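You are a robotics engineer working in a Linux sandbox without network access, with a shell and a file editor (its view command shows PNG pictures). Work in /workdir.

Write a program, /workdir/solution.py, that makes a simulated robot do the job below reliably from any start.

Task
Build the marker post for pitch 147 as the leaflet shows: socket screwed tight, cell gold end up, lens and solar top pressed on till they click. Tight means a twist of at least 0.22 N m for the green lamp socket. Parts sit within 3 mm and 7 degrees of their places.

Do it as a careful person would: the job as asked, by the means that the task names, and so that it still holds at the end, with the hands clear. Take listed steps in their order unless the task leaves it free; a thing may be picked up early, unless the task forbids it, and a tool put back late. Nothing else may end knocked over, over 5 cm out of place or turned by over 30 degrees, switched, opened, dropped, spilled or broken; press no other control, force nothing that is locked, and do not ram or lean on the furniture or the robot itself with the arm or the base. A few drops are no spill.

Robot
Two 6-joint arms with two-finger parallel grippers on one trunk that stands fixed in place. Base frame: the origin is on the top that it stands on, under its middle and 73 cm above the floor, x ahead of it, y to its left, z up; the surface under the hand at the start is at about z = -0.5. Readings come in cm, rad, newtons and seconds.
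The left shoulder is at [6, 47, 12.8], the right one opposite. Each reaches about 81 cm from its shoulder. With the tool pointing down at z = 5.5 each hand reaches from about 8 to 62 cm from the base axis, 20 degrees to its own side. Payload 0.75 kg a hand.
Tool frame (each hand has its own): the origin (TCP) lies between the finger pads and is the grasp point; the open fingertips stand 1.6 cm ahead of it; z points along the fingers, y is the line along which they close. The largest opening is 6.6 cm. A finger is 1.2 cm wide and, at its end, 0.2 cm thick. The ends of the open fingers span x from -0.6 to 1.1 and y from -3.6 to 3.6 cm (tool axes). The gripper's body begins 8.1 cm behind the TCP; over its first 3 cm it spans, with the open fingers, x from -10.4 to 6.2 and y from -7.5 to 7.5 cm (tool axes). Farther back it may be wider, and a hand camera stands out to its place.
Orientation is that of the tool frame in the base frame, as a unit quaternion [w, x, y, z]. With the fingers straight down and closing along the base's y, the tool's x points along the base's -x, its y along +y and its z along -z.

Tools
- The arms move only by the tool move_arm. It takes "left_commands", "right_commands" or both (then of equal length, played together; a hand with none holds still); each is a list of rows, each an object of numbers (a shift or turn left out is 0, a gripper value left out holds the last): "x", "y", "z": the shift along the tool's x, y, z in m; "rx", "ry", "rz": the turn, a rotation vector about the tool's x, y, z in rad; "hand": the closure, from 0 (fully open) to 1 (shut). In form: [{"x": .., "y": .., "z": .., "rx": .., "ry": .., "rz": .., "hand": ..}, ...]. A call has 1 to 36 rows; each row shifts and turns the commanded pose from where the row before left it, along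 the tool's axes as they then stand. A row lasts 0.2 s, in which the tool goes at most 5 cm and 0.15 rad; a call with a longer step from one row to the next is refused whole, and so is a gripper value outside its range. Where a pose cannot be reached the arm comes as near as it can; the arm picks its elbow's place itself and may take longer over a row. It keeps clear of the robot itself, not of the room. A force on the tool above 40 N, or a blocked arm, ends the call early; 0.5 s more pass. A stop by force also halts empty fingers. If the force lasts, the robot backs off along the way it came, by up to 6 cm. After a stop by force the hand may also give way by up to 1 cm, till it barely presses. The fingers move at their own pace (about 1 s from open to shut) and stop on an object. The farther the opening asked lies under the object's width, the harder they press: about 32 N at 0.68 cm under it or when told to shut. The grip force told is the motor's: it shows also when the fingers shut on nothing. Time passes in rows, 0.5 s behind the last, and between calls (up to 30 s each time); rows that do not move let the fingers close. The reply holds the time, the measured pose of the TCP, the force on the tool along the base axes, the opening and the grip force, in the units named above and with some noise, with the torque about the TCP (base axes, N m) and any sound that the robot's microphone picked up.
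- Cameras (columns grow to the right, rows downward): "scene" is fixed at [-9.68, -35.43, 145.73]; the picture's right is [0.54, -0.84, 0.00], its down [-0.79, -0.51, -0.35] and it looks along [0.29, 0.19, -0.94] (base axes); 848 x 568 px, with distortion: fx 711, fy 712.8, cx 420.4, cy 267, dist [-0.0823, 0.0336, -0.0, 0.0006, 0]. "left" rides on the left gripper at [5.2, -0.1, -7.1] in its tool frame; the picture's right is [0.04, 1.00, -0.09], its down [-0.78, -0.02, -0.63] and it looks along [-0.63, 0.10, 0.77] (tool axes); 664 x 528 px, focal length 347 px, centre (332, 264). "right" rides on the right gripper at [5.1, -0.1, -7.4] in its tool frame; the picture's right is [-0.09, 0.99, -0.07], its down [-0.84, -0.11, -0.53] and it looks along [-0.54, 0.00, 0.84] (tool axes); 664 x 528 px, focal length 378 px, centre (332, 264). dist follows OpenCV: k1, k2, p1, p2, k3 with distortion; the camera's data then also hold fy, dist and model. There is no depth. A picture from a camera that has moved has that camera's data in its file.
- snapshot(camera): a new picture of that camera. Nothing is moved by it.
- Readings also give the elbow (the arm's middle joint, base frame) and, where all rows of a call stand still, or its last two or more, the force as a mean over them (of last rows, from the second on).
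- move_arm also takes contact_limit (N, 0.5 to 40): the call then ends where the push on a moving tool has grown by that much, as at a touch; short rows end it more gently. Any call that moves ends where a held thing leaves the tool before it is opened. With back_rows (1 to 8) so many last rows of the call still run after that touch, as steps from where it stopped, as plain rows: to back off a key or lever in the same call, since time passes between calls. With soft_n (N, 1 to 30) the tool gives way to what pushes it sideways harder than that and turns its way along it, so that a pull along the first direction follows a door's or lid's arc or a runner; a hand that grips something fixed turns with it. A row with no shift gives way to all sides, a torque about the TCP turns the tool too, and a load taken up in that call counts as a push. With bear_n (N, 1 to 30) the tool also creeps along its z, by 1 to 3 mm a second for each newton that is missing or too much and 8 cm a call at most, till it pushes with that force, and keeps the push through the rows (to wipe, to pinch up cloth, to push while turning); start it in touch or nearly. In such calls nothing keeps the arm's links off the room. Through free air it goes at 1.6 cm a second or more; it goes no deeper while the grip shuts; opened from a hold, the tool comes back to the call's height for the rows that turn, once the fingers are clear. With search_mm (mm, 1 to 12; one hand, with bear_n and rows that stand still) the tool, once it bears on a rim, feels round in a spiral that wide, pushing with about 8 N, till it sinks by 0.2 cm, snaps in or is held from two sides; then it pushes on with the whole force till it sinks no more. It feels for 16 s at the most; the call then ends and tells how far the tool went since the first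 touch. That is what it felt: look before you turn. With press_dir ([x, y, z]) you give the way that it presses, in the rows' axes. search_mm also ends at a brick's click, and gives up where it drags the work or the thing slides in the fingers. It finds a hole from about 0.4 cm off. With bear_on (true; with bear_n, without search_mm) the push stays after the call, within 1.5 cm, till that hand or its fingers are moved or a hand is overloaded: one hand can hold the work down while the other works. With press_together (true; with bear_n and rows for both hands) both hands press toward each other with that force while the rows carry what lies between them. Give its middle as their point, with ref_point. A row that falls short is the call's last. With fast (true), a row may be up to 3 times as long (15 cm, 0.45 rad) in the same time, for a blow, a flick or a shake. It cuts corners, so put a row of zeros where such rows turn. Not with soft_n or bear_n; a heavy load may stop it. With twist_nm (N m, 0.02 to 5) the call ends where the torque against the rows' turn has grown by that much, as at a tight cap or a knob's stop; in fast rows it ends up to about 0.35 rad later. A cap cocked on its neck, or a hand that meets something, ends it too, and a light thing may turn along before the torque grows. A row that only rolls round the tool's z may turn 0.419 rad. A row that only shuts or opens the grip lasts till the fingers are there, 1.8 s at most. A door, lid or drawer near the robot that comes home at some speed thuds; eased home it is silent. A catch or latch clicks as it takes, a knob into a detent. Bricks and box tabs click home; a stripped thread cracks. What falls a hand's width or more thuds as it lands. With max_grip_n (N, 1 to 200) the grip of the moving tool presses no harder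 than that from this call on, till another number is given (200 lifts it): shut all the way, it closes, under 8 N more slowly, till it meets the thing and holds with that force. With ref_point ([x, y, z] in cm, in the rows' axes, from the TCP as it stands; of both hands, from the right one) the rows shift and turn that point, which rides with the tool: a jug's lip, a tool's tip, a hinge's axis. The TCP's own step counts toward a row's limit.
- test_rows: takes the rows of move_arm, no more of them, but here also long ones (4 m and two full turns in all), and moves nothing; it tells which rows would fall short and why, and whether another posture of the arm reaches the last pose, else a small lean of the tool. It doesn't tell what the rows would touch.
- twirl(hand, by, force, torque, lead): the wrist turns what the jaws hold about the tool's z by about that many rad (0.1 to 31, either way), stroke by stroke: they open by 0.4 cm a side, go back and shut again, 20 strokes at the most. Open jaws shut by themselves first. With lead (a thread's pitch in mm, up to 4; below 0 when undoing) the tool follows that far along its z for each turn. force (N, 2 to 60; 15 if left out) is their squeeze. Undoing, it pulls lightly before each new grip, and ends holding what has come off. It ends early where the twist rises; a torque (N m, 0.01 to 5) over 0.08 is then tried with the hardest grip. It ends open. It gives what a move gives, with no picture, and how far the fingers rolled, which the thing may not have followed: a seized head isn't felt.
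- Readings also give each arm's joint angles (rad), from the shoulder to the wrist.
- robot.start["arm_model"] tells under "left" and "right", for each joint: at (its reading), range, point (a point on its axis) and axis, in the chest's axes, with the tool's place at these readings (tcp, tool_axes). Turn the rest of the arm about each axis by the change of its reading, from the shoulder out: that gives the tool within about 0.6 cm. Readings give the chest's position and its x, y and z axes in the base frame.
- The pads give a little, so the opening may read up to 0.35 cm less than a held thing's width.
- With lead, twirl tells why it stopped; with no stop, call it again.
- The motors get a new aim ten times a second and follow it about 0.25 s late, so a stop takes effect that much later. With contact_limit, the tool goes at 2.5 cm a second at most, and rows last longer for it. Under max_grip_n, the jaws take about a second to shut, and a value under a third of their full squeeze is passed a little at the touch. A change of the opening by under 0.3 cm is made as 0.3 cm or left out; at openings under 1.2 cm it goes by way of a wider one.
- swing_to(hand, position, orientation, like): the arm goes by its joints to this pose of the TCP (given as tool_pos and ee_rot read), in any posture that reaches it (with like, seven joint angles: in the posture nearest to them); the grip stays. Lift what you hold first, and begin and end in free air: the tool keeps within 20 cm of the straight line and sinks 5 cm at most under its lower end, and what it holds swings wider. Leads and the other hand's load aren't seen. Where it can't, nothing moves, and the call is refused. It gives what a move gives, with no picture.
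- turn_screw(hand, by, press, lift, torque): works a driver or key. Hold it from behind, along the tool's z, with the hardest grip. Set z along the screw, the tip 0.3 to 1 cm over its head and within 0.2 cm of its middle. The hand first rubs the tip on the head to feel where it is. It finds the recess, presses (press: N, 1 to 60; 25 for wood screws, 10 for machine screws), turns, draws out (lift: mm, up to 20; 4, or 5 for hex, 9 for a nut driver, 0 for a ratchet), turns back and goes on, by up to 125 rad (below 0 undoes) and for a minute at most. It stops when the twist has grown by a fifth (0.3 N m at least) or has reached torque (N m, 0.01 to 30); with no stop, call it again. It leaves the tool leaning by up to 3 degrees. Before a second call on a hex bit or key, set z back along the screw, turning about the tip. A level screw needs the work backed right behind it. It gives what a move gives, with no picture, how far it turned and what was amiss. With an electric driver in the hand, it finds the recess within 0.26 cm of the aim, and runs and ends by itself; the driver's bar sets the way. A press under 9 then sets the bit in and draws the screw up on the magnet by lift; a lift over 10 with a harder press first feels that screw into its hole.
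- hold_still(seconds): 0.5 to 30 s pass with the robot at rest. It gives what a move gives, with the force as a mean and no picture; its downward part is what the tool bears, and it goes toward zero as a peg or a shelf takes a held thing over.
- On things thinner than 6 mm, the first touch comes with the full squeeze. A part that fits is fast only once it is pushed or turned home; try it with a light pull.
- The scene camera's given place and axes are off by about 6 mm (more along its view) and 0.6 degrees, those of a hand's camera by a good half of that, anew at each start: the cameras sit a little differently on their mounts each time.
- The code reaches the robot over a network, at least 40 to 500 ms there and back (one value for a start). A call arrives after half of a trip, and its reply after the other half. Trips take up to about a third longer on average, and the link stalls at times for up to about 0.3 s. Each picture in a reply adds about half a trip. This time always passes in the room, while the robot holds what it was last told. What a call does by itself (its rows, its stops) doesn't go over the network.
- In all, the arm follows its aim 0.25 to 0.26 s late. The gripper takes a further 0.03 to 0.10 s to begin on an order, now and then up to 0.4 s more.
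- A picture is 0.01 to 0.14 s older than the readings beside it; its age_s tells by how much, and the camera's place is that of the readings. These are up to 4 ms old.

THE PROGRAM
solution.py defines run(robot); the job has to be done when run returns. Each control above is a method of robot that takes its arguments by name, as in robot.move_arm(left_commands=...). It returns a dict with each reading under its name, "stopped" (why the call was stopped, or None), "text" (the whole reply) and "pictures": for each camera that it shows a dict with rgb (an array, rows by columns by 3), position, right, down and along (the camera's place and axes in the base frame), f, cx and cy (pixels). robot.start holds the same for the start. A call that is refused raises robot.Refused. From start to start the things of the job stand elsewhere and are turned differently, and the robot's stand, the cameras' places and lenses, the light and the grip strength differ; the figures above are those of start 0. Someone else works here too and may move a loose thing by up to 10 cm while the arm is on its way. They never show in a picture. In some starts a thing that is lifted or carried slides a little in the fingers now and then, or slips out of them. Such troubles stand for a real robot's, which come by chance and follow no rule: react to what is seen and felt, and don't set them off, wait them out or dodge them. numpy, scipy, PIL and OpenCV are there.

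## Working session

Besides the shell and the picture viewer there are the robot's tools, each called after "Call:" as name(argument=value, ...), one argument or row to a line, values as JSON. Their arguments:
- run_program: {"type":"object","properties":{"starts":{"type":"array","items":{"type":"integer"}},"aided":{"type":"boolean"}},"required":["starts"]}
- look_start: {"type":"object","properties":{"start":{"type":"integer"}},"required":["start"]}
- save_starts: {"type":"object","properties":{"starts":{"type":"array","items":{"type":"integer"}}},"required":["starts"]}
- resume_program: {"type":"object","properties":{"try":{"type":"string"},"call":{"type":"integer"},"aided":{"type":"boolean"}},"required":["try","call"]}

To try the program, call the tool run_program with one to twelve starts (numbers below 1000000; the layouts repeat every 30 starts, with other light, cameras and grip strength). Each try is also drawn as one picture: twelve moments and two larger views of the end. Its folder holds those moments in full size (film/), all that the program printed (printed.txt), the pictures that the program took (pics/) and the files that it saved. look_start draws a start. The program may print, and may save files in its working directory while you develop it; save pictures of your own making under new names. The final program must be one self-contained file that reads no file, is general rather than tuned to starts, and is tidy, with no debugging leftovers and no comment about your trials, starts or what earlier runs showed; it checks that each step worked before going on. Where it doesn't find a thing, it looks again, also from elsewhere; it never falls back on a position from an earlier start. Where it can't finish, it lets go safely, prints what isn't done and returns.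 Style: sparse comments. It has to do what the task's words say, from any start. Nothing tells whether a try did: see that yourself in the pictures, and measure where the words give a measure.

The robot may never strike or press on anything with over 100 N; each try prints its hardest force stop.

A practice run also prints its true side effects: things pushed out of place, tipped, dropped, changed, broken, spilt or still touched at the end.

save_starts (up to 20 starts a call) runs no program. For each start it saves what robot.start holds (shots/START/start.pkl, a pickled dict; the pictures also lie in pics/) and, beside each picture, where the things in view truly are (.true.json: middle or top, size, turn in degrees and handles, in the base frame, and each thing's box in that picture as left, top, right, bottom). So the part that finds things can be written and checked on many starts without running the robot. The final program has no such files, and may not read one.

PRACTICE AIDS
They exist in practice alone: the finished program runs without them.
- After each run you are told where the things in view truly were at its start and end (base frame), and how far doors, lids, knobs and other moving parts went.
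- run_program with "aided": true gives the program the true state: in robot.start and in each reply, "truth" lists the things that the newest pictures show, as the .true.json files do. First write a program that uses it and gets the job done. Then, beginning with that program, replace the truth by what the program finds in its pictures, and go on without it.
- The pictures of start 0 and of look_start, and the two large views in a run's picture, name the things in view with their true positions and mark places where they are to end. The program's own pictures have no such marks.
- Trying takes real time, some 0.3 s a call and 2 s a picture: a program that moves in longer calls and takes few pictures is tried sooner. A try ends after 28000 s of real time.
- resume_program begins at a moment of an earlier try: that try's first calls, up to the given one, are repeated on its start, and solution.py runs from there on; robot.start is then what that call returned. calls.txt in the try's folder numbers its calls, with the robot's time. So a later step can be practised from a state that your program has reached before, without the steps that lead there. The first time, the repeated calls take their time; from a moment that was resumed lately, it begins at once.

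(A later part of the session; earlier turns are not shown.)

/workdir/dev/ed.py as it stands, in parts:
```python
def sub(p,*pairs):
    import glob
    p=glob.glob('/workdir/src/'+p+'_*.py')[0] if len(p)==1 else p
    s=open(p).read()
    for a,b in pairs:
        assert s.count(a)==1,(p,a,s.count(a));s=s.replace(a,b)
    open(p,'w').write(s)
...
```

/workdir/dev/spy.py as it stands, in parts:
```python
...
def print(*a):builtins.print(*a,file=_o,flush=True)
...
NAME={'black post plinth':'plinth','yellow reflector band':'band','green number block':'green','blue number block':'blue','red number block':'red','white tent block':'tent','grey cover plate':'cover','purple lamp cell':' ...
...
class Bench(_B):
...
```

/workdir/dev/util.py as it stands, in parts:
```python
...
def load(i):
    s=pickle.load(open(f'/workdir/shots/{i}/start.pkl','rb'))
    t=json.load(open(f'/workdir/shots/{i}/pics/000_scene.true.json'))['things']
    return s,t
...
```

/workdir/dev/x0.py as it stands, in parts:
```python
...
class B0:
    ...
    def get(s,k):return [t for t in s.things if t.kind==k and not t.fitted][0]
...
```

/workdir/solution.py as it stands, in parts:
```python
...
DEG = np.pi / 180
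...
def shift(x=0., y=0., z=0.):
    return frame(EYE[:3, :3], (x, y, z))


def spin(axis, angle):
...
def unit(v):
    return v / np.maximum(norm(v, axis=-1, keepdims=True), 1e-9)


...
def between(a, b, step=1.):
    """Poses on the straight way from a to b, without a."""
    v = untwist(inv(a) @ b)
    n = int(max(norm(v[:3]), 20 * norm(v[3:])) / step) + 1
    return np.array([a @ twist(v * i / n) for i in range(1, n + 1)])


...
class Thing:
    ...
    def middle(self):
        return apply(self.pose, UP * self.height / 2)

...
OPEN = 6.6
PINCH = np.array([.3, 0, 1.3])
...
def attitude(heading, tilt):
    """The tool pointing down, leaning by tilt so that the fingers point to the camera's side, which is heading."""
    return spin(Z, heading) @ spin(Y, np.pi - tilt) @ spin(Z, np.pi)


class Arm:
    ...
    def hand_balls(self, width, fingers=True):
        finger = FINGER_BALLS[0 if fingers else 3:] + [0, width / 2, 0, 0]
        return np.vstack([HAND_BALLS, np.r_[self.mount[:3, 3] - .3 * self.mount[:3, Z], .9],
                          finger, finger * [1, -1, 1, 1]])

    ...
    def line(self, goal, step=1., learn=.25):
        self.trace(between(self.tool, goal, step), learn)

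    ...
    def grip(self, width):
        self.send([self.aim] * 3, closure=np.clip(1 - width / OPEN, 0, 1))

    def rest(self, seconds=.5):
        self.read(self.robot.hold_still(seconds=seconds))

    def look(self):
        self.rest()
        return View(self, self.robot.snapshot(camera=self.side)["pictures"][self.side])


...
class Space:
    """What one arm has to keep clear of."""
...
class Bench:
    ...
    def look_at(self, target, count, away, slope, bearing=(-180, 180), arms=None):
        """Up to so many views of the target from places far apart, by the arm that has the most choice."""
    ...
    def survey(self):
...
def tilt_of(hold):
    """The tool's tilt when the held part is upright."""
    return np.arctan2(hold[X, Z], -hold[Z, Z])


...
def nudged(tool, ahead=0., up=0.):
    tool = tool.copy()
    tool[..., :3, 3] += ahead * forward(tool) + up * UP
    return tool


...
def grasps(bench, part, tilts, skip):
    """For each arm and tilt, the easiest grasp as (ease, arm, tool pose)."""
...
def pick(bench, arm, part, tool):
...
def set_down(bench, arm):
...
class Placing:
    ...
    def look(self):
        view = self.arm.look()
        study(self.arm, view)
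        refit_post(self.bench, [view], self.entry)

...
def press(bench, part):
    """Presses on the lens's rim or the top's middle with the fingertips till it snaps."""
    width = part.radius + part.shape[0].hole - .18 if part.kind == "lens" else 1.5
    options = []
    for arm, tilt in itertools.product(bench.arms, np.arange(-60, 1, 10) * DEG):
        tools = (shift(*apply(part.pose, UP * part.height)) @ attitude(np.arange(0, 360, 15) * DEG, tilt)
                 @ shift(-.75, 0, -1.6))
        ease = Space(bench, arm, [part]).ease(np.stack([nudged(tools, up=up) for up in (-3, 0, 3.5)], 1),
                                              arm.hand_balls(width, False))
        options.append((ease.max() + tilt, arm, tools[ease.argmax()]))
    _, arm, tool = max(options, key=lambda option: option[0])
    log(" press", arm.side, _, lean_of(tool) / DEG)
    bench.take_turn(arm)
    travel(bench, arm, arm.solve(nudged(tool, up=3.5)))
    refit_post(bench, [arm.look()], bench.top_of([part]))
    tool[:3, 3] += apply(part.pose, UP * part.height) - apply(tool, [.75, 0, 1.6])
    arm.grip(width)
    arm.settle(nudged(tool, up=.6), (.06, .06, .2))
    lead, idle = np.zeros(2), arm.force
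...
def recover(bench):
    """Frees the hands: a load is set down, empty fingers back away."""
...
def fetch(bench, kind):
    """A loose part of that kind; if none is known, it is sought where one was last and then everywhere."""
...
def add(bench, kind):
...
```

```bash
cd /workdir && for s in 3 10; do echo == $s; grep -B7 -A22 "Trying again" runs/021_start$s/out.txt | cut -c1-220; done; grep -l "left the tool" runs/*/out.txt
```

```text
== 3
  spot top 0 [ 54.2 -45.9   0.8] 0.35
plinth 135 [37.2 37.2  0.8] 0 onward 1.0 left
 grasp 1.0 left 42
  look 139 [ 0.48 -0.34  0.09] 0.5
  look 142 [ 0.34 -0.37  0.11] 0.55
  grip 153 5.16 5.27 [0.14 0.32 0.44]
   >> 154 move_arm stopped in row 6 (left hand): the held thing left the tool; the commanded pose is now the measured one
Trying again: the left arm stopped: stopped in row 6 (left hand): the held thing left the tool; the commanded pose is now the measured one.
  spot plinth 0 [36.7 37.   0.8] 0.45
plinth 181 [36.7 37.   0.8] 0 onward 1.0 left
 grasp 1.0 left 42
  look 185 [0.47 0.09 0.11] 0.55
  look 188 [ 0.14 -0.11  0.17] 0.58
  grip 195 5.16 5.27 [ 0.55  0.02 -0.07]
  study 198 [ 0.1 -0.1 -0.1 -1.1  1.4 -1.2] 0.57 0.55 5.16
  study 203 [-0.27  0.05  0.32  0.49  0.3   0.59] 0.61 0.6 5.16
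  post 203 [0.35 0.37 0.08] 0.3 0.66
  study 208 [ 0.23  0.06 -0.44  0.32 -1.19  0.12] 0.69 0.69 5.16
  post 208 [ 0.02 -0.12 -0.03] 0.1 0.59
   lower 213 -0.6 [-0.4 -0.2  2.7  0.  -0.1  0.1] [0.2 0.2 0.9]
   lower 214 -0.6 [-0.32  0.24 -0.59 -0.08  0.33  0.15] [-2.1  3.4 -1.4]
  study 216 [ 0.15  0.14 -0.56 -0.61 -0.15 -0.39] 0.62 0.56 5.16
   thread [-0.6 -0.  -6.2 -0.8  0.5  0. ]
   lower 217 -2.9 [-0.44 -0.5   0.97  0.11 -0.03 -0.35] [-0.4 -0.6  1.5]
   lower 218 -5.2 [0.03 0.01 1.11 0.11 0.03 0.03] [ 0.6 -0.4  0.2]
   lower 219 -7.6 [-0.33  0.31  0.59 -0.09 -0.06  0.33] [ 1.3 -0.9  1.6]
   lower 220 -9.9 [-0.7 -0.2  1.3  0.1  0.1 -0.1] [0.6 0.  1.4]
   lower 221 -12.2 [-0.2  0.7  1.4  0.2  0.1  0. ] [-1.1  2.3  2.6]
   lower 222 -14.5 [-0.4  0.8  1.3 -0.1 -0.   0. ] [-0.8  2.5  2.3]
   lower 223 -16.8 [-0.2  0.7  1.2 -0.1  0.2 -0. ] [-4.7 10.2  6.1]
== 10
  gap 0.0 [0.46 0.38 0.35 0.37 0.37 0.36 0.37 0.36 0.34]
cell 888 [40.5  1.1  2.3] 0 onward 1.0 left
 grasp 1.0 left -40
  look 892 [-0.29 -0.65  0.02] 0.52
  look 895 [-0.32  0.31  0.19] 0.41
  grip 904 1.62 1.68 [-0.51 -0.31  0.58]
   >> 905 move_arm stopped in row 6 (left hand): the held thing left the tool; the commanded pose is now the measured one
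Trying again: the left arm stopped: stopped in row 6 (left hand): the held thing left the tool; the commanded pose is now the measured one.
  spot cell 0 [40.4  1.1  2.4] 0.49
  orient cell 0.42
cell 934 [40.4  1.1  2.4] 0 onward 1.0 left
 grasp 1.0 left -40
  look 940 [ 0.17  0.04 -0.03] 0.54
  look 943 [-0.23 -0.14  0.05] 0.52
  grip 954 1.61 1.68 [ 0.56 -0.06  0.69]
  study 957 [-0.6 -0.1  0.1  0.   1.7 -0. ] 0.62 0.57 1.61
  study 961 [ 1.8 -0.1 -2.1 -0.  -4.6  0. ] 0.59 0.51 1.61
  post 961 [0.35 0.1  0.18] -1.1 0.42
  study 966 [-1.6  0.1  2.3  0.   5.  -0. ] 0.6 0.53 1.61
  post 966 [-0.28 -0.12  0.06] -0.2 0.48
   lower 969 -0.6 [-0.6  0.1 -3.2  0.2  0.1 -0.1] [ 1.8 -3.3  1.2]
  study 971 [ 2.5 -0.1 -2.8 -0.  -3.7  0. ] 0.46 0.34 1.61
   thread [-1.   1.6 -8.6 -3.4 -0.9 -0.1]
   lower 972 -0.8 [ 0.3  1.1  3.2 -0.5 -0.2  0.2] [-3.8  7.3 -0.9]
   lower 973 -1.1 [ 0.3  0.2  3.8 -0.3 -0.2  0.1] [-2.4  5.   1.5]
   lower 974 -1.3 [ 0.2  0.3  1.5 -0.2 -0.   0.2] [-2.1  4.7  4.4]
  seated 979 [ 0.09 -0.04 -0.04] 0.6 0.39
ring 984 [ 6.6 14.9  0.8] 0 onward 1.0 left
 grasp 1.0 left -40
  look 988 [ 0.02 -0.64  0.05] 0.55
runs/018_start5/out.txt
runs/019_start4/out.txt
runs/021_start10/out.txt
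runs/021_start3/out.txt
```

```bash
cd /workdir && for r in 018_start5 019_start4; do echo == $r; grep -B4 -A6 "move_arm.*left the tool" runs/$r/out.txt | cut -c1-200; done; ls shots | wc -l; python3 - <<'E'
import json,glob
for f in sorted(glob.glob('/workdir/shots/*/pics/000_scene.true.json')):
    T=json.load(open(f))['things']
    odd=[(t['name'],t['tilt']) for t in T if t.get('tilt')]
    if odd:print(f.split('/')[3],odd)
print(sorted(set(t['name'] for t in T)))
E
```

```text
== 018_start5
 grasp 0.65 right 45
  look 134 [ 0.25 -0.12  0.18] 0.54
  look 137 [0.02 0.03 0.19] 0.53
  grip 146 5.61 5.68 [ 0.55 -0.52 -0.48]
   >> 147 move_arm stopped in row 5 (right hand): the held thing left the tool; the commanded pose is now the measured one
Trying again: the right arm stopped: stopped in row 5 (right hand): the held thing left the tool; the commanded pose is now the measured one.
  spot plinth 0 [ 32.8 -21.7   0.9] 0.67
plinth [ 32.8 -21.7   0.9] 0 onward 0.59 right
 grasp 0.59 right 45
  look 179 [ 0.34 -0.17  0.14] 0.59
  look 182 [-0.26  0.25  0.13] 0.57
== 019_start4
  look 683 [-0.06  0.14 -0.22] 0.46
  grip 692 5.2 5.34 [0.49 0.82 0.34]
  study 695 [-0.37  0.17 -0.43 -0.35 -0.59 -0.29] 0.49 0.48 5.2
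  landing 13 1.0 [44.7  8.7  2.7]
   >> 697 move_arm stopped in row 34 (left hand): the held thing left the tool; the commanded pose is now the measured one
Trying again: the left arm stopped: stopped in row 34 (left hand): the held thing left the tool; the commanded pose is now the measured one.
  spot band 0 [49.7  7.9  0.6] 0.31
band 841 [49.7  7.9  0.6] 0 onward 0.92 right
 grasp 0.92 right 45
  look 845 [ 0.18 -0.18 -0.02] 0.75
  look 848 [ 0.09 -0.13  0.01] 0.69
40
7 [('marker post foot', 5)]
['black post plinth', 'black solar top', 'blue number block', 'clear lamp lens', 'green lamp socket', 'green number block', 'grey cover plate', 'leaflet', 'marker post foot', 'purple lamp cell', 'red number block', 'white light ring', 'white tent block', 'yellow reflector band']
```

```bash
cd /workdir && cat dev/ed.py && python3 - <<'E'
from dev.ed import *
sub('i',('''                                              arm.hand_balls(width, False))
        options.append((ease.max() + tilt, arm, tools[ease.argmax()]))''','''                                              arm.hand_balls(width, False))
        ease -= .4 * abs((tools[:, :2, Y] * unit(tools[:, :2, 3] - arm.shoulder[:2, 3])).sum(1))
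        options.append((ease.max() + tilt, arm, tools[ease.argmax()]))'''),
('''    """Presses on the lens's rim or the top's middle with the fingertips till it snaps."""
''','''    """Presses on the lens's rim or the top's middle with the fingertips till it snaps.

    The fingers stand side by side as seen from the shoulder, since the arm is most exact in that direction."""
'''))
E
cat > dev/drop.py <<'E'

class Done(Exception):pass
def place(bench,arm,turn):
    set_down(bench,arm);raise Done()
def tell(bench,kind):
    L=bench.arms[0].robot.log;T={}
    for k,a,r in L[-12:]:
        for t in r.get('truth') or []:
            if NAME.get(t['name'])==kind:T[tuple(np.round(np.array(t['centre'][:2])/3))]=(t['centre'],t['tilt'])
    return list(T.values())[-2:]
def _run(robot):
    bench=Bench(robot);bench.survey()
    R=np.random.default_rng(int(abs(bench.foot.middle[0])*1000))
    kinds=['cell',*R.permutation(['lens','ring','socket','top']),R.choice(['green','blue','red','tent']),R.choice(['band','cover','plinth']),'cell']
    for kind in kinds:
        try:
            recover(bench);part=fetch(bench,kind)
            ease,arm,tool=max(grasps(bench,part,(40,) if part.square else (-40,),part),key=lambda o:o[0])
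            pick(bench,arm,part,tool)
            a=R.uniform(25,75)*DEG*(1 if part.square else -1)
            for a in a*np.array([1,.8,.6,.4,.2]):
                goal=nudged(tool,up=4.5)@shift(*PINCH)@spin(Y,-a)@shift(*-PINCH)
                if abs(tilt_of(inv(goal)))<50*DEG and Space(bench,arm).ease(between(arm.tool,goal)[None],arm.hand_balls(OPEN))[0]>.1:break
            arm.line(goal);arm.grip(OPEN);arm.rest(2);arm.look()
            print('DROP',kind,robot.n,round(a/DEG),tell(bench,kind))
        except Trouble as t:
            print('SETUP',kind,t);continue
        n=robot.n
        try:add(bench,kind)
        except Done:
            part=fetch(bench,kind);bench.look_at(part.middle,1,(20,30),(50,80))
            print('DONE',kind,robot.n-n,tell(bench,kind))
        except Trouble as t:print('FAIL',kind,robot.n-n,t,tell(bench,kind))
        if robot.n>1200:break
E
cat src/[a-z]_*.py dev/spy.py dev/drop.py > solution.py; python3 - <<'E'
from dev.lib import *
t=attitude(0,-40*DEG)
print(tilt_of(inv(t))/DEG, tilt_of(inv(t@spin(Y,50*DEG)))/DEG)
E
```

```text
def sub(p,*pairs):
    import glob
    p=glob.glob('/workdir/src/'+p+'_*.py')[0] if len(p)==1 else p
    s=open(p).read()
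    for a,b in pairs:
        assert s.count(a)==1,(p,a,s.count(a));s=s.replace(a,b)
    open(p,'w').write(s)
def put(name,text):
    """replace a top-level def/class"""
    import glob,re
    for p in glob.glob('/workdir/src/*.py'):
        s=open(p).read();m=re.search(r'^(def|class) '+name+r'\b.*?(?=\n\n\n|\Z)',s,re.S|re.M)
        if m:open(p,'w').write(s[:m.start()]+text.strip('\n')+(s[m.end():] or '\n'));return
    raise KeyError(name)
-40.0 10.000000000000002
```

Call:
run_program(
  starts=[64,65,66,69,72,73,74,75,76,77],
  aided=true,
)

```text
start 64: the program ran to its end; ended at 2133 s after 931 calls; force stops 0; side effects: none; picture: runs/022_start64/film.png
truly, at the start (base frame, cm): black post plinth middle [19.3, 24.2, 0.2], turned -49.0 degrees; yellow reflector band middle [12.2, -9.8, -0.1], turned 16.0 degrees; green number block middle [43.8, 6.8, 0.9], turned 65.0 degrees; blue number block middle [56.9, 4.0, 0.9], turned -9.0 degrees; red number block middle [37.1, -15.3, 0.9], turned 87.0 degrees; yellow reflector band middle [48.0, -7.6, -0.1], turned -66.0 degrees; white tent block middle [10.1, 5.9, 0.9], turned -75.0 degrees; grey cover plate middle [27.1, -35.9, -0.2], turned 159.0 degrees; purple lamp cell middle [25.4, 18.6, 1.9], turned 113.0 degrees; white light ring middle [36.3, 33.8, 0.1], turned 175.0 degrees; green lamp socket middle [25.2, -10.8, 0.8], turned 38.0 degrees; clear lamp lens middle [36.5, 22.5, 1.9], turned -15.0 degrees; black solar top middle [27.2, 29.2, 0.2], turned -111.0 degrees; leaflet middle [51.7, 43.6, 11.8], turned -78.0 degrees
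truly, at the end (base frame, cm): black post plinth middle [19.3, 24.2, 0.2], turned -49.0 degrees; yellow reflector band middle [12.2, -9.8, -0.1], turned 16.0 degrees; green number block middle [43.8, 6.8, 0.9], turned 65.0 degrees; blue number block middle [56.9, 4.0, 0.9], turned -9.0 degrees; red number block middle [37.1, -15.3, 0.9], turned 87.0 degrees; yellow reflector band middle [48.0, -7.6, -0.1], turned -66.0 degrees; white tent block middle [12.7, 2.7, 0.9], turned -68.0 degrees; grey cover plate middle [30.8, -9.0, -0.2], turned 140.0 degrees; purple lamp cell middle [27.4, -27.7, 1.9], turned -162.0 degrees; green lamp socket middle [24.9, -14.3, 0.8], turned -46.0 degrees; clear lamp lens middle [36.3, 21.8, 1.9], turned -117.0 degrees; black solar top middle [34.7, 30.9, 0.2], turned 173.0 degrees; marker post foot middle [28.6, 4.6, 11.2], turned -83.0 degrees; leaflet middle [51.7, 43.6, 11.8], turned -78.0 degrees

start 65: the program ran to its end; ended at 1915 s after 845 calls; force stops 0; side effects: none; picture: runs/022_start65/film.png
truly, at the start (base frame, cm): black post plinth middle [32.7, -21.3, 0.2], turned -62.0 degrees; yellow reflector band middle [18.4, -10.6, -0.1], turned 100.0 degrees; green number block middle [43.3, 18.4, 1.0], turned 57.0 degrees; blue number block middle [33.0, 19.4, 1.0], turned 177.0 degrees; red number block middle [58.2, -9.5, 1.0], turned -30.0 degrees; yellow reflector band middle [11.8, 8.7, -0.1], turned 95.0 degrees; white tent block middle [35.9, -36.8, 1.0], turned 23.0 degrees; grey cover plate middle [20.3, 41.2, -0.2], turned 131.0 degrees; purple lamp cell middle [27.7, -39.4, 1.8], turned 79.0 degrees; white light ring middle [48.5, -42.4, 0.1], turned 135.0 degrees; green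 lamp socket middle [46.8, 0.0, 0.9], turned 125.0 degrees; clear lamp lens middle [18.1, 21.0, 1.9], turned 134.0 degrees; black solar top middle [28.2, 36.8, 0.2], turned 83.0 degrees; marker post foot middle [33.8, -4.2, 10.9], turned -84.0 degrees; leaflet middle [61.2, 26.2, 12.8], turned -83.0 degrees
truly, at the end (base frame, cm): black post plinth middle [32.7, -21.3, 0.2], turned -62.0 degrees; yellow reflector band middle [18.4, -10.6, -0.1], turned 100.0 degrees; green number block middle [28.3, 35.7, 1.0], turned 166.0 degrees; blue number block middle [32.9, 19.4, 1.0], turned 178.0 degrees; red number block middle [58.2, -9.5, 1.0], turned -30.0 degrees; yellow reflector band middle [11.8, 8.7, -0.1], turned 95.0 degrees; white tent block middle [35.9, -36.8, 1.0], turned 23.0 degrees; grey cover plate middle [42.3, 15.0, -0.2], turned -3.0 degrees; purple lamp cell middle [47.5, -40.0, 1.8], turned -175.0 degrees; white light ring middle [43.1, -33.8, 0.1], turned 75.0 degrees; green lamp socket middle [50.1, -3.4, 0.9], turned 176.0 degrees; clear lamp lens middle [22.2, 26.7, 1.9], turned 134.0 degrees; black solar top middle [26.7, 10.3, 0.2], turned -173.0 degrees; marker post foot middle [33.8, -4.2, 10.9], turned -84.0 degrees

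start 66: the program ran to its end; ended at 2057 s after 885 calls; force stops 0; side effects: none; picture: runs/022_start66/film.png
truly, at the start (base frame, cm): black post plinth middle [35.2, 22.3, 0.3], turned 59.0 degrees; yellow reflector band middle [0.9, 28.3, 0.0], turned -47.0 degrees; green number block middle [37.8, 11.4, 1.0], turned -120.0 degrees; blue number block middle [39.3, -25.4, 1.0], turned -165.0 degrees; red number block middle [28.0, 41.2, 1.0], turned 130.0 degrees; yellow reflector band middle [18.0, 14.9, 0.0], turned -149.0 degrees; white tent block middle [47.9, 3.2, 1.0], turned 160.0 degrees; grey cover plate middle [14.9, 22.8, -0.1], turned 12.0 degrees; purple lamp cell middle [-0.2, -18.6, 1.8], turned -158.0 degrees; white light ring middle [45.3, -31.9, 0.2], turned -146.0 degrees; green lamp socket middle [14.2, -21.8, 0.9], turned -167.0 degrees; clear lamp lens middle [26.8, 23.1, 1.9], turned 12.0 degrees; black solar top middle [40.1, -7.3, 0.3], turned 28.0 degrees; marker post foot middle [25.8, 1.8, 10.3], turned -76.0 degrees; leaflet middle [49.7, 33.5, 11.9], turned -76.0 degrees
truly, at the end (base frame, cm): black post plinth middle [35.2, 22.3, 0.3], turned 59.0 degrees; yellow reflector band middle [0.9, 28.3, 0.0], turned -47.0 degrees; green number block middle [37.8, 11.4, 1.0], turned -120.0 degrees; blue number block middle [39.3, -25.4, 1.0], turned -165.0 degrees; red number block middle [21.7, -19.1, 1.0], turned 120.0 degrees; yellow reflector band middle [18.0, 14.9, 0.0], turned -149.0 degrees; white tent block middle [47.9, 3.2, 1.0], turned 160.0 degrees; grey cover plate middle [14.9, 22.8, -0.1], turned 12.0 degrees; purple lamp cell middle [28.4, 16.6, 1.8], turned 92.0 degrees; white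 light ring middle [10.6, -10.0, 0.2], turned -74.0 degrees; green lamp socket middle [5.0, -15.2, 0.9], turned -172.0 degrees; clear lamp lens middle [27.5, 30.5, 1.9], turned -68.0 degrees; black solar top middle [42.6, -14.2, 0.3], turned 97.0 degrees; marker post foot middle [25.8, 1.8, 10.3], turned -76.0 degrees; leaflet middle [49.7, 33.5, 11.9], turned -76.0 degrees

start 69: the program ran to its end; ended at 2627 s after 980 calls; force stops 0; side effects: none; picture: runs/022_start69/film.png
truly, at the start (base frame, cm): black post plinth middle [26.4, -39.7, 0.4], turned 23.0 degrees; yellow reflector band middle [48.8, -9.2, 0.1], turned 42.0 degrees; green number block middle [14.6, -13.2, 1.1], turned 179.0 degrees; blue number block middle [20.8, 29.8, 1.1], turned -51.0 degrees; red number block middle [45.0, 21.4, 1.1], turned -135.0 degrees; yellow reflector band middle [20.2, 13.3, 0.1], turned 176.0 degrees; white tent block middle [12.7, 2.3, 1.1], turned 99.0 degrees; grey cover plate middle [54.9, -17.2, 0.0], turned 94.0 degrees; purple lamp cell middle [48.7, 6.0, 1.9], turned -48.0 degrees; white light ring middle [35.3, 37.2, 0.3], turned 151.0 degrees; green lamp socket middle [35.2, -42.1, 1.0], turned -136.0 degrees; clear lamp lens middle [33.7, 14.9, 1.9], turned -90.0 degrees; black solar top middle [37.6, -19.5, 0.4], turned -138.0 degrees; marker post foot middle [31.2, -1.0, 10.1], turned -92.0 degrees; leaflet middle [63.0, 24.3, 13.0], turned -92.0 degrees
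truly, at the end (base frame, cm): black post plinth middle [17.7, -12.0, 0.4], turned 99.0 degrees; yellow reflector band middle [48.8, -9.2, 0.1], turned 42.0 degrees; green number block middle [23.3, -23.9, 1.1], turned 72.0 degrees; blue number block middle [20.8, 29.8, 1.1], turned -51.0 degrees; red number block middle [45.0, 21.4, 1.1], turned -135.0 degrees; yellow reflector band middle [20.2, 13.3, 0.1], turned 176.0 degrees; white tent block middle [12.7, 2.3, 1.1], turned 99.0 degrees; grey cover plate middle [54.9, -17.2, 0.0], turned 94.0 degrees; purple lamp cell middle [30.0, -29.7, 1.9], turned -153.0 degrees; white light ring middle [32.9, 26.7, 0.3], turned -126.0 degrees; green lamp socket middle [34.9, 19.2, 1.0], turned -34.0 degrees; clear lamp lens middle [32.9, -19.6, 1.9], turned -64.0 degrees; black solar top middle [39.3, -28.9, 0.4], turned -173.0 degrees; marker post foot middle [31.2, -1.0, 10.1], turned -92.0 degrees

start 72: the program ran to its end; ended at 1954 s after 884 calls; force stops 0; side effects: none; picture: runs/022_start72/film.png
truly, at the start (base frame, cm): black post plinth middle [27.0, 32.6, 0.2], turned -141.0 degrees; yellow reflector band middle [35.8, -29.0, -0.1], turned 61.0 degrees; green number block middle [37.4, 38.2, 0.9], turned -129.0 degrees; blue number block middle [43.2, 21.6, 0.9], turned 6.0 degrees; red number block middle [48.5, 0.1, 0.9], turned -85.0 degrees; yellow reflector band middle [28.1, 18.3, -0.1], turned -78.0 degrees; white tent block middle [55.9, -14.2, 0.9], turned -32.0 degrees; grey cover plate middle [15.1, 3.2, -0.2], turned 104.0 degrees; purple lamp cell middle [41.6, -12.7, 1.8], turned 121.0 degrees; white light ring middle [25.8, -36.4, 0.1], turned -70.0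 degrees; green lamp socket middle [28.2, -11.6, 0.8], turned 153.0 degrees; clear lamp lens middle [49.8, -23.8, 1.9], turned -89.0 degrees; black solar top middle [34.8, -19.2, 0.2], turned -79.0 degrees; marker post foot middle [32.7, 3.7, 10.9], turned -93.0 degrees; leaflet middle [61.3, 34.8, 13.1], turned -92.0 degrees
truly, at the end (base frame, cm):

start 73: the program ran to its end; ended at 2194 s after 980 calls; force stops 0; side effects: none; picture: runs/022_start73/film.png
truly, at the start (base frame, cm): black post plinth middle [6.9, -17.7, 0.3], turned -8.0 degrees; yellow reflector band middle [44.9, 1.7, 0.0], turned 45.0 degrees; green number block middle [4.0, -30.7, 1.0], turned 1.0 degrees; blue number block middle [62.5, -15.6, 1.0], turned -67.0 degrees; red number block middle [42.3, 36.4, 1.0], turned -3.0 degrees; yellow reflector band middle [25.0, 53.3, 0.0], turned -65.0 degrees; white tent block middle [45.0, 12.5, 1.0], turned -64.0 degrees; grey cover plate middle [32.5, 43.6, -0.1], turned 79.0 degrees; purple lamp cell middle [32.5, -9.5, 1.9], turned -13.0 degrees; white light ring middle [19.2, -5.7, 0.2], turned 50.0 degrees; green lamp socket middle [31.0, -17.2, 0.9], turned -60.0 degrees; clear lamp lens middle [32.9, 27.4, 1.9], turned -74.0 degrees; black solar top middle [22.4, 34.3, 0.3], turned 117.0 degrees; marker post foot middle [31.2, 7.5, 10.9], turned -89.0 degrees; leaflet middle [62.3, 37.7, 12.0], turned -87.0 degrees
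truly, at the end (base frame, cm):

start 74: the program ran to its end; ended at 3583 s after 1400 calls; force stops 0; side effects: none; picture: runs/022_start74/film.png
truly, at the start (base frame, cm): black post plinth middle [18.0, 32.0, 0.0], turned -2.0 degrees; yellow reflector band middle [41.1, -49.8, -0.3], turned -179.0 degrees; green number block middle [41.4, 12.8, 0.7], turned 40.0 degrees; blue number block middle [32.1, -25.7, 0.7], turned 171.0 degrees; red number block middle [16.8, -23.4, 0.7], turned 179.0 degrees; yellow reflector band middle [28.9, 35.9, -0.3], turned -27.0 degrees; white tent block middle [56.0, -11.2, 0.7], turned -3.0 degrees; grey cover plate middle [55.0, -31.5, -0.4], turned 91.0 degrees; purple lamp cell middle [51.5, -5.4, 1.6], turned 168.0 degrees; white light ring middle [12.2, -1.4, -0.1], turned 110.0 degrees; clear lamp lens middle [32.9, 23.2, 1.7], turned 129.0 degrees; black solar top middle [42.9, -15.4, 0.0], turned 44.0 degrees; marker post foot middle [34.9, -3.4, 10.8], turned -81.0 degrees; leaflet middle [60.7, 32.2, 12.5], turned -85.0 degrees
truly, at the end (base frame, cm): black post plinth middle [18.0, 32.0, 0.0], turned -2.0 degrees; yellow reflector band middle [42.7, -27.2, -0.3], turned -169.0 degrees; green number block middle [41.4, 12.8, 0.7], turned 40.0 degrees; blue number block middle [32.1, -25.7, 0.7], turned 171.0 degrees; red number block middle [40.1, -15.5, 0.7], turned -78.0 degrees; yellow reflector band middle [26.4, 32.8, -0.3], turned -97.0 degrees; white tent block middle [56.0, -11.2, 0.7], turned -3.0 degrees; grey cover plate middle [55.0, -31.5, -0.4], turned 91.0 degrees; purple lamp cell middle [48.2, -23.6, 1.6], turned -87.0 degrees; white light ring middle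 [27.2, 25.4, -0.1], turned -17.0 degrees; green lamp socket middle [27.4, 12.6, 0.6], turned -162.0 degrees; clear lamp lens middle [8.4, 11.9, 1.7], turned 77.0 degrees; black solar top middle [15.3, 1.7, 0.0], turned 125.0 degrees; marker post foot middle [34.9, -3.4, 10.8], turned -81.0 degrees; leaflet middle [60.7, 32.2, 12.5], turned -85.0 degrees

start 75: the program ran to its end; ended at 2342 s after 1023 calls; force stops 0; side effects: none; picture: runs/022_start75/film.png
truly, at the start (base frame, cm): black post plinth middle [18.4, -13.8, 0.7], turned 102.0 degrees; yellow reflector band middle [17.0, 35.7, 0.4], turned 102.0 degrees; green number block middle [39.8, -0.3, 1.4], turned 7.0 degrees; blue number block middle [22.1, 22.9, 1.4], turned -61.0 degrees; red number block middle [6.6, 24.2, 1.4], turned -12.0 degrees; yellow reflector band middle [45.3, -24.7, 0.4], turned -69.0 degrees; white tent block middle [47.7, 5.3, 1.4], turned 6.0 degrees; grey cover plate middle [21.1, 46.2, 0.3], turned 64.0 degrees; purple lamp cell middle [29.6, 20.9, 2.3], turned 53.0 degrees; white light ring middle [5.1, -9.7, 0.6], turned 61.0 degrees; green lamp socket middle [28.2, -13.9, 1.3], turned -75.0 degrees; clear lamp lens middle [7.1, -24.3, 2.3], turned 122.0 degrees; black solar top middle [21.3, -27.4, 0.7], turned -86.0 degrees; marker post foot middle [27.3, 4.3, 11.1], turned -86.0 degrees; leaflet middle [51.7, 42.0, 13.6], turned -96.0 degrees
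truly, at the end (base frame, cm): black post plinth middle [18.4, -13.8, 0.7], turned 102.0 degrees; yellow reflector band middle [17.0, 35.7, 0.4], turned 102.0 degrees; green number block middle [36.7, -7.9, 1.4], turned -130.0 degrees; blue number block middle [22.1, 22.9, 1.4], turned -61.0 degrees; red number block middle [6.6, 24.2, 1.4], turned -12.0 degrees; yellow reflector band middle [45.3, -24.7, 0.4], turned -69.0 degrees; white tent block middle [47.7, 5.3, 1.4], turned 6.0 degrees; grey cover plate middle [40.9, -0.8, 0.3], turned 137.0 degrees; purple lamp cell middle [11.6, 11.8, 2.3], turned -139.0 degrees; white light ring middle [10.6, -15.7, 0.6], turned -92.0 degrees; green lamp socket middle [32.6, -15.2, 1.3], turned -62.0 degrees; clear lamp lens middle [9.6, -7.1, 2.3], turned -47.0 degrees; black solar top middle [16.1, -24.3, 0.7], turned 52.0 degrees; marker post foot middle [27.3, 4.3, 11.1], turned -86.0 degrees; leaflet middle [51.7, 42.0, 13.6], turned -96.0 degrees

start 76: the program ran to its end; ended at 1988 s after 859 calls; force stops 0; side effects: none; picture: runs/022_start76/film.png
truly, at the start (base frame, cm): black post plinth middle [15.4, -17.3, 0.3], turned 69.0 degrees; yellow reflector band middle [29.3, -44.5, 0.0], turned 80.0 degrees; red number block middle [46.9, -40.3, 1.1], turned 95.0 degrees; blue number block middle [27.7, 14.5, 1.1], turned 167.0 degrees; green number block middle [12.5, -33.8, 1.1], turned 108.0 degrees; yellow reflector band middle [44.3, 2.7, 0.0], turned 98.0 degrees; white tent block middle [36.6, 13.7, 1.1], turned 56.0 degrees; grey cover plate middle [28.4, -35.4, -0.1], turned 178.0 degrees; purple lamp cell middle [20.2, -41.0, 1.9], turned -54.0 degrees; white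 light ring middle [47.1, -26.5, 0.2], turned -81.0 degrees; green lamp socket middle [13.4, 27.5, 1.0], turned -90.0 degrees; clear lamp lens middle [47.5, -49.4, 2.0], turned 94.0 degrees; black solar top middle [11.1, -6.0, 0.3], turned 46.0 degrees; marker post foot middle [33.3, -15.6, 11.0], turned -101.0 degrees; leaflet middle [65.9, 4.2, 13.0], turned -97.0 degrees
truly, at the end (base frame, cm): black post plinth middle [15.4, -17.3, 0.3], turned 69.0 degrees; yellow reflector band middle [46.5, -31.7, 0.0], turned 164.0 degrees; red number block middle [46.9, -40.3, 1.1], turned 95.0 degrees; blue number block middle [27.7, 14.5, 1.1], turned 167.0 degrees; green number block middle [12.5, -33.8, 1.1], turned 108.0 degrees; yellow reflector band middle [43.9, 4.7, 0.0], turned 97.0 degrees; white tent block middle [20.4, -29.0, 1.1], turned -139.0 degrees; grey cover plate middle [28.4, -35.4, -0.1], turned 178.0 degrees; purple lamp cell middle [18.5, -39.4, 0.3], turned -134.0 degrees; green lamp socket middle [17.8, -3.7, 1.0], turned 75.0 degrees; clear lamp lens middle [28.7, 1.7, 2.0], turned 144.0 degrees; black solar top middle [16.5, 7.5, 0.3], turned 47.0 degrees; marker post foot middle [33.3, -15.6, 11.0], turned -101.0 degrees

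start 77: the program ran to its end; ended at 3667 s after 1302 calls; force stops 1, the hardest at 43 N; side effects: none; picture: runs/022_start77/film.png
truly, at the start (base frame, cm): black post plinth middle [31.7, 23.8, 0.8], turned 0.0 degrees; yellow reflector band middle [53.6, -8.4, 0.5], turned 117.0 degrees; red number block middle [15.0, -3.0, 1.5], turned 89.0 degrees; blue number block middle [37.9, -19.0, 1.5], turned -169.0 degrees; green number block middle [6.7, 14.1, 1.5], turned -3.0 degrees; yellow reflector band middle [16.5, 11.3, 0.5], turned 165.0 degrees; white tent block middle [46.3, 14.8, 1.5], turned -149.0 degrees; grey cover plate middle [22.5, 25.1, 0.4], turned -21.0 degrees; purple lamp cell middle [48.5, -11.3, 2.3], turned -139.0 degrees; white light ring middle [25.1, -20.9, 0.7], turned 84.0 degrees; green lamp socket middle [56.6, -31.4, 1.4], turned 143.0 degrees; clear lamp lens middle [26.3, -27.6, 2.4], turned 12.0 degrees; black solar top middle [34.7, -25.9, 0.8], turned -86.0 degrees; marker post foot middle [31.8, -0.6, 10.7], turned -77.0 degrees; leaflet middle [46.4, 42.1, 13.5], turned -79.0 degrees
truly, at the end (base frame, cm): black post plinth middle [31.7, 23.8, 0.8], turned 0.0 degrees; yellow reflector band middle [16.2, 8.0, 0.5], turned 74.0 degrees; red number block middle [15.0, -3.0, 1.5], turned 89.0 degrees; blue number block middle [37.9, -19.0, 1.5], turned -169.0 degrees; green number block middle [24.8, -17.2, 1.5], turned -30.0 degrees; white tent block middle [46.3, 14.8, 1.5], turned -149.0 degrees; grey cover plate middle [22.5, 25.1, 0.4], turned -21.0 degrees; purple lamp cell middle [47.8, -30.0, 2.3], turned -168.0 degrees; white light ring middle [28.2, -23.7, 0.7], turned 32.0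 degrees; green lamp socket middle [26.8, 13.9, 1.4], turned 148.0 degrees; clear lamp lens middle [50.3, -21.7, 2.4], turned 100.0 degrees; black solar top middle [45.0, -11.7, 0.8], turned -18.0 degrees; leaflet middle [46.4, 42.1, 13.5], turned -79.0 degrees
```

```bash
cd /workdir; for r in runs/022_*; do echo == $r; grep -E "^(DROP|DONE|FAIL|SETUP|Trying|END)" $r/out.txt | cut -c1-150 | sed 's/Trying again: the [a-z]* is not in the fingers.//' ; done
```

```text
== runs/022_start64
DROP cell 157 -69 [([24.6, 19.0, 6.9], 69), ([26.6, 17.7, 0.2], 90)]
DONE cell 123 [([25.9, -25.5, 1.9], 0), ([25.9, -25.7, 1.9], 2)]
DROP ring 307 -63 [([36.4, 33.7, 4.7], 63), ([39.6, 31.0, 0.1], 180)]
DONE ring 57 [([26.4, 18.3, 0.1], 180)]
DROP socket 393 -34 [([25.1, -10.8, 5.2], 34), ([25.3, -15.3, 0.8], 0)]
DONE socket 55 [([24.9, -14.3, 0.8], 0)]
DROP lens 477 -64 [([35.7, 22.6, 1.8], 90)]
DONE lens 62 [([36.3, 21.8, 1.9], 180)]
DROP top 566 -53 [([26.2, 30.8, 0.2], 0)]
DONE top 55 [([34.7, 30.9, 0.2], 0)]
DROP tent 658 33 [([10.4, 6.3, 3.8], 33), ([12.2, 6.8, 0.9], 0)]
DONE tent 64 [([12.7, 2.7, 0.9], 0)]
DROP cover 749 62 [([27.0, -36.3, 4.0], 62), ([26.0, -39.0, -0.2], 0)]
Trying again: no place to set the cover down.
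Trying again: no place to set the cover down.
Trying again: no place to set the cover down.
Trying again: no place to set the cover down.
DONE cover 101 [([30.8, -9.0, -0.2], 0)]
DROP cell 876 -75 [([26.1, -25.1, 0.2], 90), ([25.7, -26.3, 7.0], 75)]
DONE cell 55 [([27.4, -27.7, 1.9], 0)]
END calls 931 shots 166 cpu 100 wall 1467
== runs/022_start65
DROP cell 162 -29 [([27.5, -39.7, 6.4], 30), ([29.4, -36.5, 0.2], 90)]
DONE cell 121 [([41.9, -19.8, 1.8], 0)]
DROP top 310 -61 [([28.0, 36.7, 4.7], 61), ([25.3, 35.9, 0.2], 0)]
DONE top 58 [([26.7, 10.3, 0.2], 0)]
DROP socket 396 -17 [([46.6, -0.1, 4.9], 17), ([47.3, 2.6, 0.9], 0)]
DONE socket 65 [([50.1, -3.4, 0.9], 0)]
DROP ring 489 -35 [([48.7, -42.5, 4.6], 34)]
DONE ring 58 [([43.1, -33.8, 0.1], 180)]
SETUP lens the lens is no longer where it was
DROP green 594 58 [([43.5, 18.9, 1.8], 90)]
DONE green 55 [([28.3, 35.8, 1.0], 0)]
DROP cover 674 25 [([21.1, 40.6, -0.2], 0)]
DONE cover 59 [([42.3, 15.0, -0.2], 0)]
DROP cell 761 -58 [([41.1, -20.0, 6.8], 58), ([45.1, -19.3, 0.2], 90)]
DONE cell 84 [([47.5, -40.0, 1.8], 0)]
END calls 845 shots 152 cpu 94 wall 1358
== runs/022_start66
DROP cell 161 -35 [([0.1, -16.5, 0.3], 90)]
DONE cell 130 [([32.9, -10.3, 1.8], 0)]
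DROP ring 317 -58 [([44.0, -34.1, 0.2], 0)]
DONE ring 61 [([10.4, -9.9, 7.0], 2), ([10.6, -10.0, 0.2], 0)]
DROP socket 406 -57 [([14.2, -21.6, 5.2], 57), ([11.6, -24.3, 0.9], 0)]
DONE socket 57 [([5.0, -15.2, 0.9], 0)]
DROP lens 491 -46 [([26.6, 23.6, 6.4], 46), ([25.8, 26.3, 1.9], 0)]
DONE lens 58 [([27.5, 30.6, 1.9], 0)]
DROP top 586 -54 [([39.8, -7.2, 4.7], 54), ([41.1, -12.3, 0.3], 0)]
DONE top 57 [([42.6, -14.2, 0.3], 0)]
DROP red 681 31 [([27.8, 40.7, 5.2], 31), ([29.3, 40.0, 1.0], 0)]
DONE red 63 [([21.7, -19.1, 1.0], 0)]
SETUP plinth the fingers missed the plinth
DROP cell 790 -26 [([32.5, -10.8, 6.1], 27), ([35.4, -9.8, 0.3], 90)]
DONE cell 95 [([28.4, 16.6, 1.8], 0)]
END calls 885 shots 153 cpu 93 wall 1411
== runs/022_start69
DROP cell 160 -33 [([48.5, 6.3, 6.2], 33), ([50.0, 3.7, 0.4], 90)]
DONE cell 127 [([45.0, -1.4, 1.9], 0), ([45.1, -1.6, 1.9], 4)]
DROP top 318 -34 [([37.5, -19.6, 4.9], 34), ([32.3, -21.2, 0.4], 0)]
DONE top 62 [([39.3, -28.9, 0.4], 0)]
DROP lens 413 -74 [([33.5, 15.4, 6.5], 74), ([41.3, 17.3, 1.8], 90)]
DONE lens 94 [([32.9, -19.6, 1.9], 0)]
DROP ring 533 -60 [([35.4, 37.2, 4.8], 60), ([34.8, 37.6, 0.3], 0)]
DONE ring 60 [([32.9, 26.7, 0.3], 0)]
DROP socket 621 -71 [([35.6, -41.9, 5.1], 71), ([39.8, -39.5, 1.0], 180)]
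DONE socket 94 [([34.9, 19.2, 1.0], 0)]
DROP green 745 34 [([14.6, -13.2, 5.3], 33), ([12.4, -14.7, 1.1], 0)]
DONE green 56 [([23.3, -23.9, 1.1], 0)]
DROP plinth 827 26 [([26.4, -39.8, 5.0], 27), ([25.6, -43.2, 0.4], 0)]
DONE plinth 55 [([17.7, -12.0, 0.4], 0)]
DROP cell 910 -25 [([44.8, -1.1, 6.3], 26), ([45.8, -3.6, 0.4], 90)]
DONE cell 70 [([30.0, -29.7, 1.9], 0)]
END calls 980 shots 170 cpu 98 wall 1709
== runs/022_start72
DROP cell 163 -42 [([43.2, -12.1, 0.2], 90)]
DONE cell 133 [([40.7, -10.4, 2.5], 4), ([40.8, -10.6, 1.8], 0)]
DROP top 322 -26 [([34.8, -19.3, 4.5], 26), ([29.9, -20.7, 0.2], 0)]
DONE top 59 [([26.3, -26.0, 0.2], 0)]
DROP lens 407 -60 [([51.6, -23.6, 1.8], 90), ([49.1, -23.8, 6.8], 60)]
DONE lens 88 [([42.7, -18.2, 1.9], 0)]
DROP socket 522 -49 [([27.2, -12.2, 0.8], 0)]
DONE socket 58 [([28.5, -17.0, 0.8], 0)]
DROP ring 606 -28 [([25.8, -36.6, 4.8], 28), ([21.3, -31.9, 0.1], 180)]
DONE ring 62 [([49.5, -23.6, 0.3], 178), ([49.6, -23.6, 0.5], 178)]
DROP blue 705 54 []
DONE blue 57 []
DROP band 789 72 []
DONE band 41 []
DROP cell 857 -50 []
FAIL cell 27 the cell is out of reach []
END calls 884 shots 155 cpu 92 wall 1356
== runs/022_start73
DROP cell 158 -25 [([32.3, -9.2, 6.2], 25), ([34.0, -11.5, 0.3], 90)]
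DONE cell 128 [([26.5, 23.3, 1.9], 0)]
DROP socket 317 -28 [([30.9, -17.3, 5.5], 27), ([29.9, -21.3, 0.9], 0)]
DONE socket 60 [([28.2, -8.7, 0.9], 0)]
DROP top 404 -30 [([22.6, 34.5, 4.9], 30), ([24.4, 38.0, 0.3], 0)]
DONE top 59 [([39.6, -9.8, 0.3], 0)]
DROP lens 490 -28 [([32.9, 28.1, 1.9], 0)]
DONE lens 57 [([25.1, 32.2, 1.9], 0)]
DROP ring 577 -40 [([19.3, -5.8, 4.5], 40), ([13.6, 0.1, 0.2], 180)]
DONE ring 61 [([16.1, -8.4, 0.2], 177)]
DROP red 666 50 []
DONE red 63 []
DROP band 756 62 []
DONE band 81 []
DROP cell 866 -73 []
DONE cell 114 []
END calls 980 shots 164 cpu 101 wall 1517
== runs/022_start74
DROP cell 157 -28 [([51.2, -5.6, 6.1], 28), ([53.7, -3.9, 0.0], 90)]
Trying again: the right arm stopped: out of reach.
Trying again: the cell is no longer where it was.
FAIL cell 389 the cell was not found [([48.2, -23.6, 1.6], 180)]
DROP socket 574 -36 [([4.2, 12.4, 5.2], 36), ([6.6, 16.8, 0.6], 0)]
DONE socket 61 [([27.4, 12.6, 0.6], 0)]
DROP lens 664 -32 [([34.2, 22.9, 1.6], 90)]
DONE lens 71 [([8.4, 11.9, 1.7], 180)]
DROP ring 768 -33 [([12.3, -1.6, 7.0], 1), ([12.9, 3.6, -0.1], 180)]
DONE ring 65 [([27.2, 25.4, -0.1], 180)]
DROP top 866 -74 [([42.6, -15.4, 4.0], 74), ([41.8, -20.5, 0.0], 0)]
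DONE top 64 [([15.3, 1.7, 0.0], 0)]
DROP red 958 75 [([18.0, -23.4, 1.5], 90)]
DONE red 86 [([40.1, -15.5, 0.7], 0)]
DROP band 1073 42 [([29.0, 35.7, 4.0], 42), ([26.4, 32.8, -0.3], 0)]
DONE band 46 [([42.7, -27.2, -0.3], 0), ([26.4, 32.8, -0.3], 0)]
SETUP cell the cell was not found
END calls 1400 shots 289 cpu 162 wall 2212
== runs/022_start75
DROP cell 161 -30 [([29.4, 21.4, 6.9], 30), ([30.4, 18.7, 0.7], 90)]
DONE cell 99 [([12.5, 13.5, 9.0], 2), ([12.4, 13.7, 2.3], 0)]
DROP socket 286 -12 [([28.2, -14.0, 5.6], 12), ([27.5, -12.7, 1.3], 0)]
DONE socket 68 [([32.6, -15.2, 1.3], 0)]
DROP ring 384 -38 [([5.0, -9.8, 4.9], 38), ([11.4, -8.2, 0.6], 180)]
DONE ring 65 [([10.6, -15.7, 0.6], 180)]
DROP lens 475 -28 [([6.9, -24.5, 6.8], 28), ([9.1, -22.2, 2.2], 90)]
DONE lens 105 [([9.6, -7.1, 2.3], 0)]
DROP top 608 -25 [([21.2, -27.2, 5.1], 25), ([17.3, -28.2, 0.7], 0)]
DONE top 59 [([16.1, -24.3, 0.7], 0)]
DROP green 706 34 [([38.2, -1.1, 1.4], 0)]
DONE green 95 [([36.7, -7.9, 1.4], 0)]
DROP cover 831 37 [([21.2, 46.1, 4.7], 37), ([22.9, 44.3, 0.3], 0)]
DONE cover 64 [([40.9, -0.8, 0.3], 0)]
DROP cell 924 -72 [([12.7, 14.3, 7.5], 72), ([12.4, 12.8, 0.7], 90)]
DONE cell 99 [([11.6, 11.8, 2.3], 0)]
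END calls 1023 shots 170 cpu 101 wall 1591
== runs/022_start76
DROP cell 159 -19 [([20.5, -41.4, 6.5], 19), ([18.5, -39.4, 0.3], 90)]
Trying again: the right arm cannot get there.
Trying again: the right arm stopped: out of reach.
FAIL cell 52 the cell is out of reach [([18.5, -39.4, 0.3], 90)]
DROP ring 241 -53 [([48.2, -27.8, 0.2], 0)]
DONE ring 61 [([38.3, -36.4, 0.2], 0)]
DROP top 329 -50 [([11.0, -5.8, 4.6], 50), ([13.7, -1.9, 0.3], 0)]
DONE top 70 [([16.5, 7.5, 0.3], 0)]
DROP socket 425 -30 [([13.5, 27.4, 5.6], 30)]
DONE socket 123 [([17.8, -3.7, 1.0], 0)]
DROP lens 574 -55 [([47.6, -49.0, 6.9], 54), ([46.4, -51.0, 1.9], 90)]
DONE lens 93 [([28.6, 1.5, 2.7], 180), ([28.7, 1.7, 2.0], 180)]
DROP tent 693 40 [([36.8, 13.6, 5.5], 40), ([38.4, 14.9, 1.1], 0)]
DONE tent 94 [([20.4, -29.0, 1.1], 0)]
DROP band 815 29 [([44.1, 3.0, 4.2], 29), ([43.9, 4.7, 0.0], 0)]
DONE band 35 [([43.9, 4.7, 0.0], 0), ([46.4, -31.7, 0.1], 1)]
SETUP cell the right arm stopped: out of reach
END calls 859 shots 146 cpu 94 wall 1400
== runs/022_start77
DROP cell 162 -38 [([47.8, -11.5, 6.8], 38), ([50.3, -11.3, 1.4], 74)]
FAIL cell 290 the cell was not found [([50.3, -11.3, 1.4], 74)]
DROP lens 478 -59 [([27.3, -27.2, 2.2], 90), ([25.5, -27.8, 7.3], 59)]
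DONE lens 88 [([50.3, -21.7, 2.4], 0)]
DROP socket 592 -52 [([56.7, -31.4, 5.5], 52), ([55.1, -33.0, 1.4], 0)]
DONE socket 61 [([26.8, 13.9, 1.4], 0)]
DROP top 682 -57 [([34.5, -26.1, 5.1], 57), ([29.4, -26.4, 0.8], 0)]
DONE top 58 [([45.0, -11.7, 0.8], 0)]
DROP ring 769 -68 [([25.2, -21.1, 5.0], 68), ([25.2, -23.4, 0.7], 0)]
DONE ring 59 [([28.2, -23.7, 0.7], 0)]
DROP green 860 35 [([6.8, 14.2, 6.0], 35), ([9.1, 14.2, 1.5], 0)]
DONE green 61 [([24.8, -17.2, 1.5], 0)]
DROP band 948 32 [([16.3, 11.3, 4.9], 31), ([16.7, 14.2, 0.5], 0)]
Trying again: the left arm stopped: stopped in row 1 (left hand): the force on the tool passed its limit at 43 N (the readings are from after the stop
DONE band 94 [([16.2, 8.0, 0.5], 0), ([17.4, 15.2, 0.5], 0)]
DROP cell 1211 -26 [([49.4, -11.9, 5.2], 117), ([51.1, -14.9, 0.8], 90)]
DONE cell 91 [([47.8, -30.0, 2.3], 0)]
END calls 1302 shots 262 cpu 164 wall 2239
```

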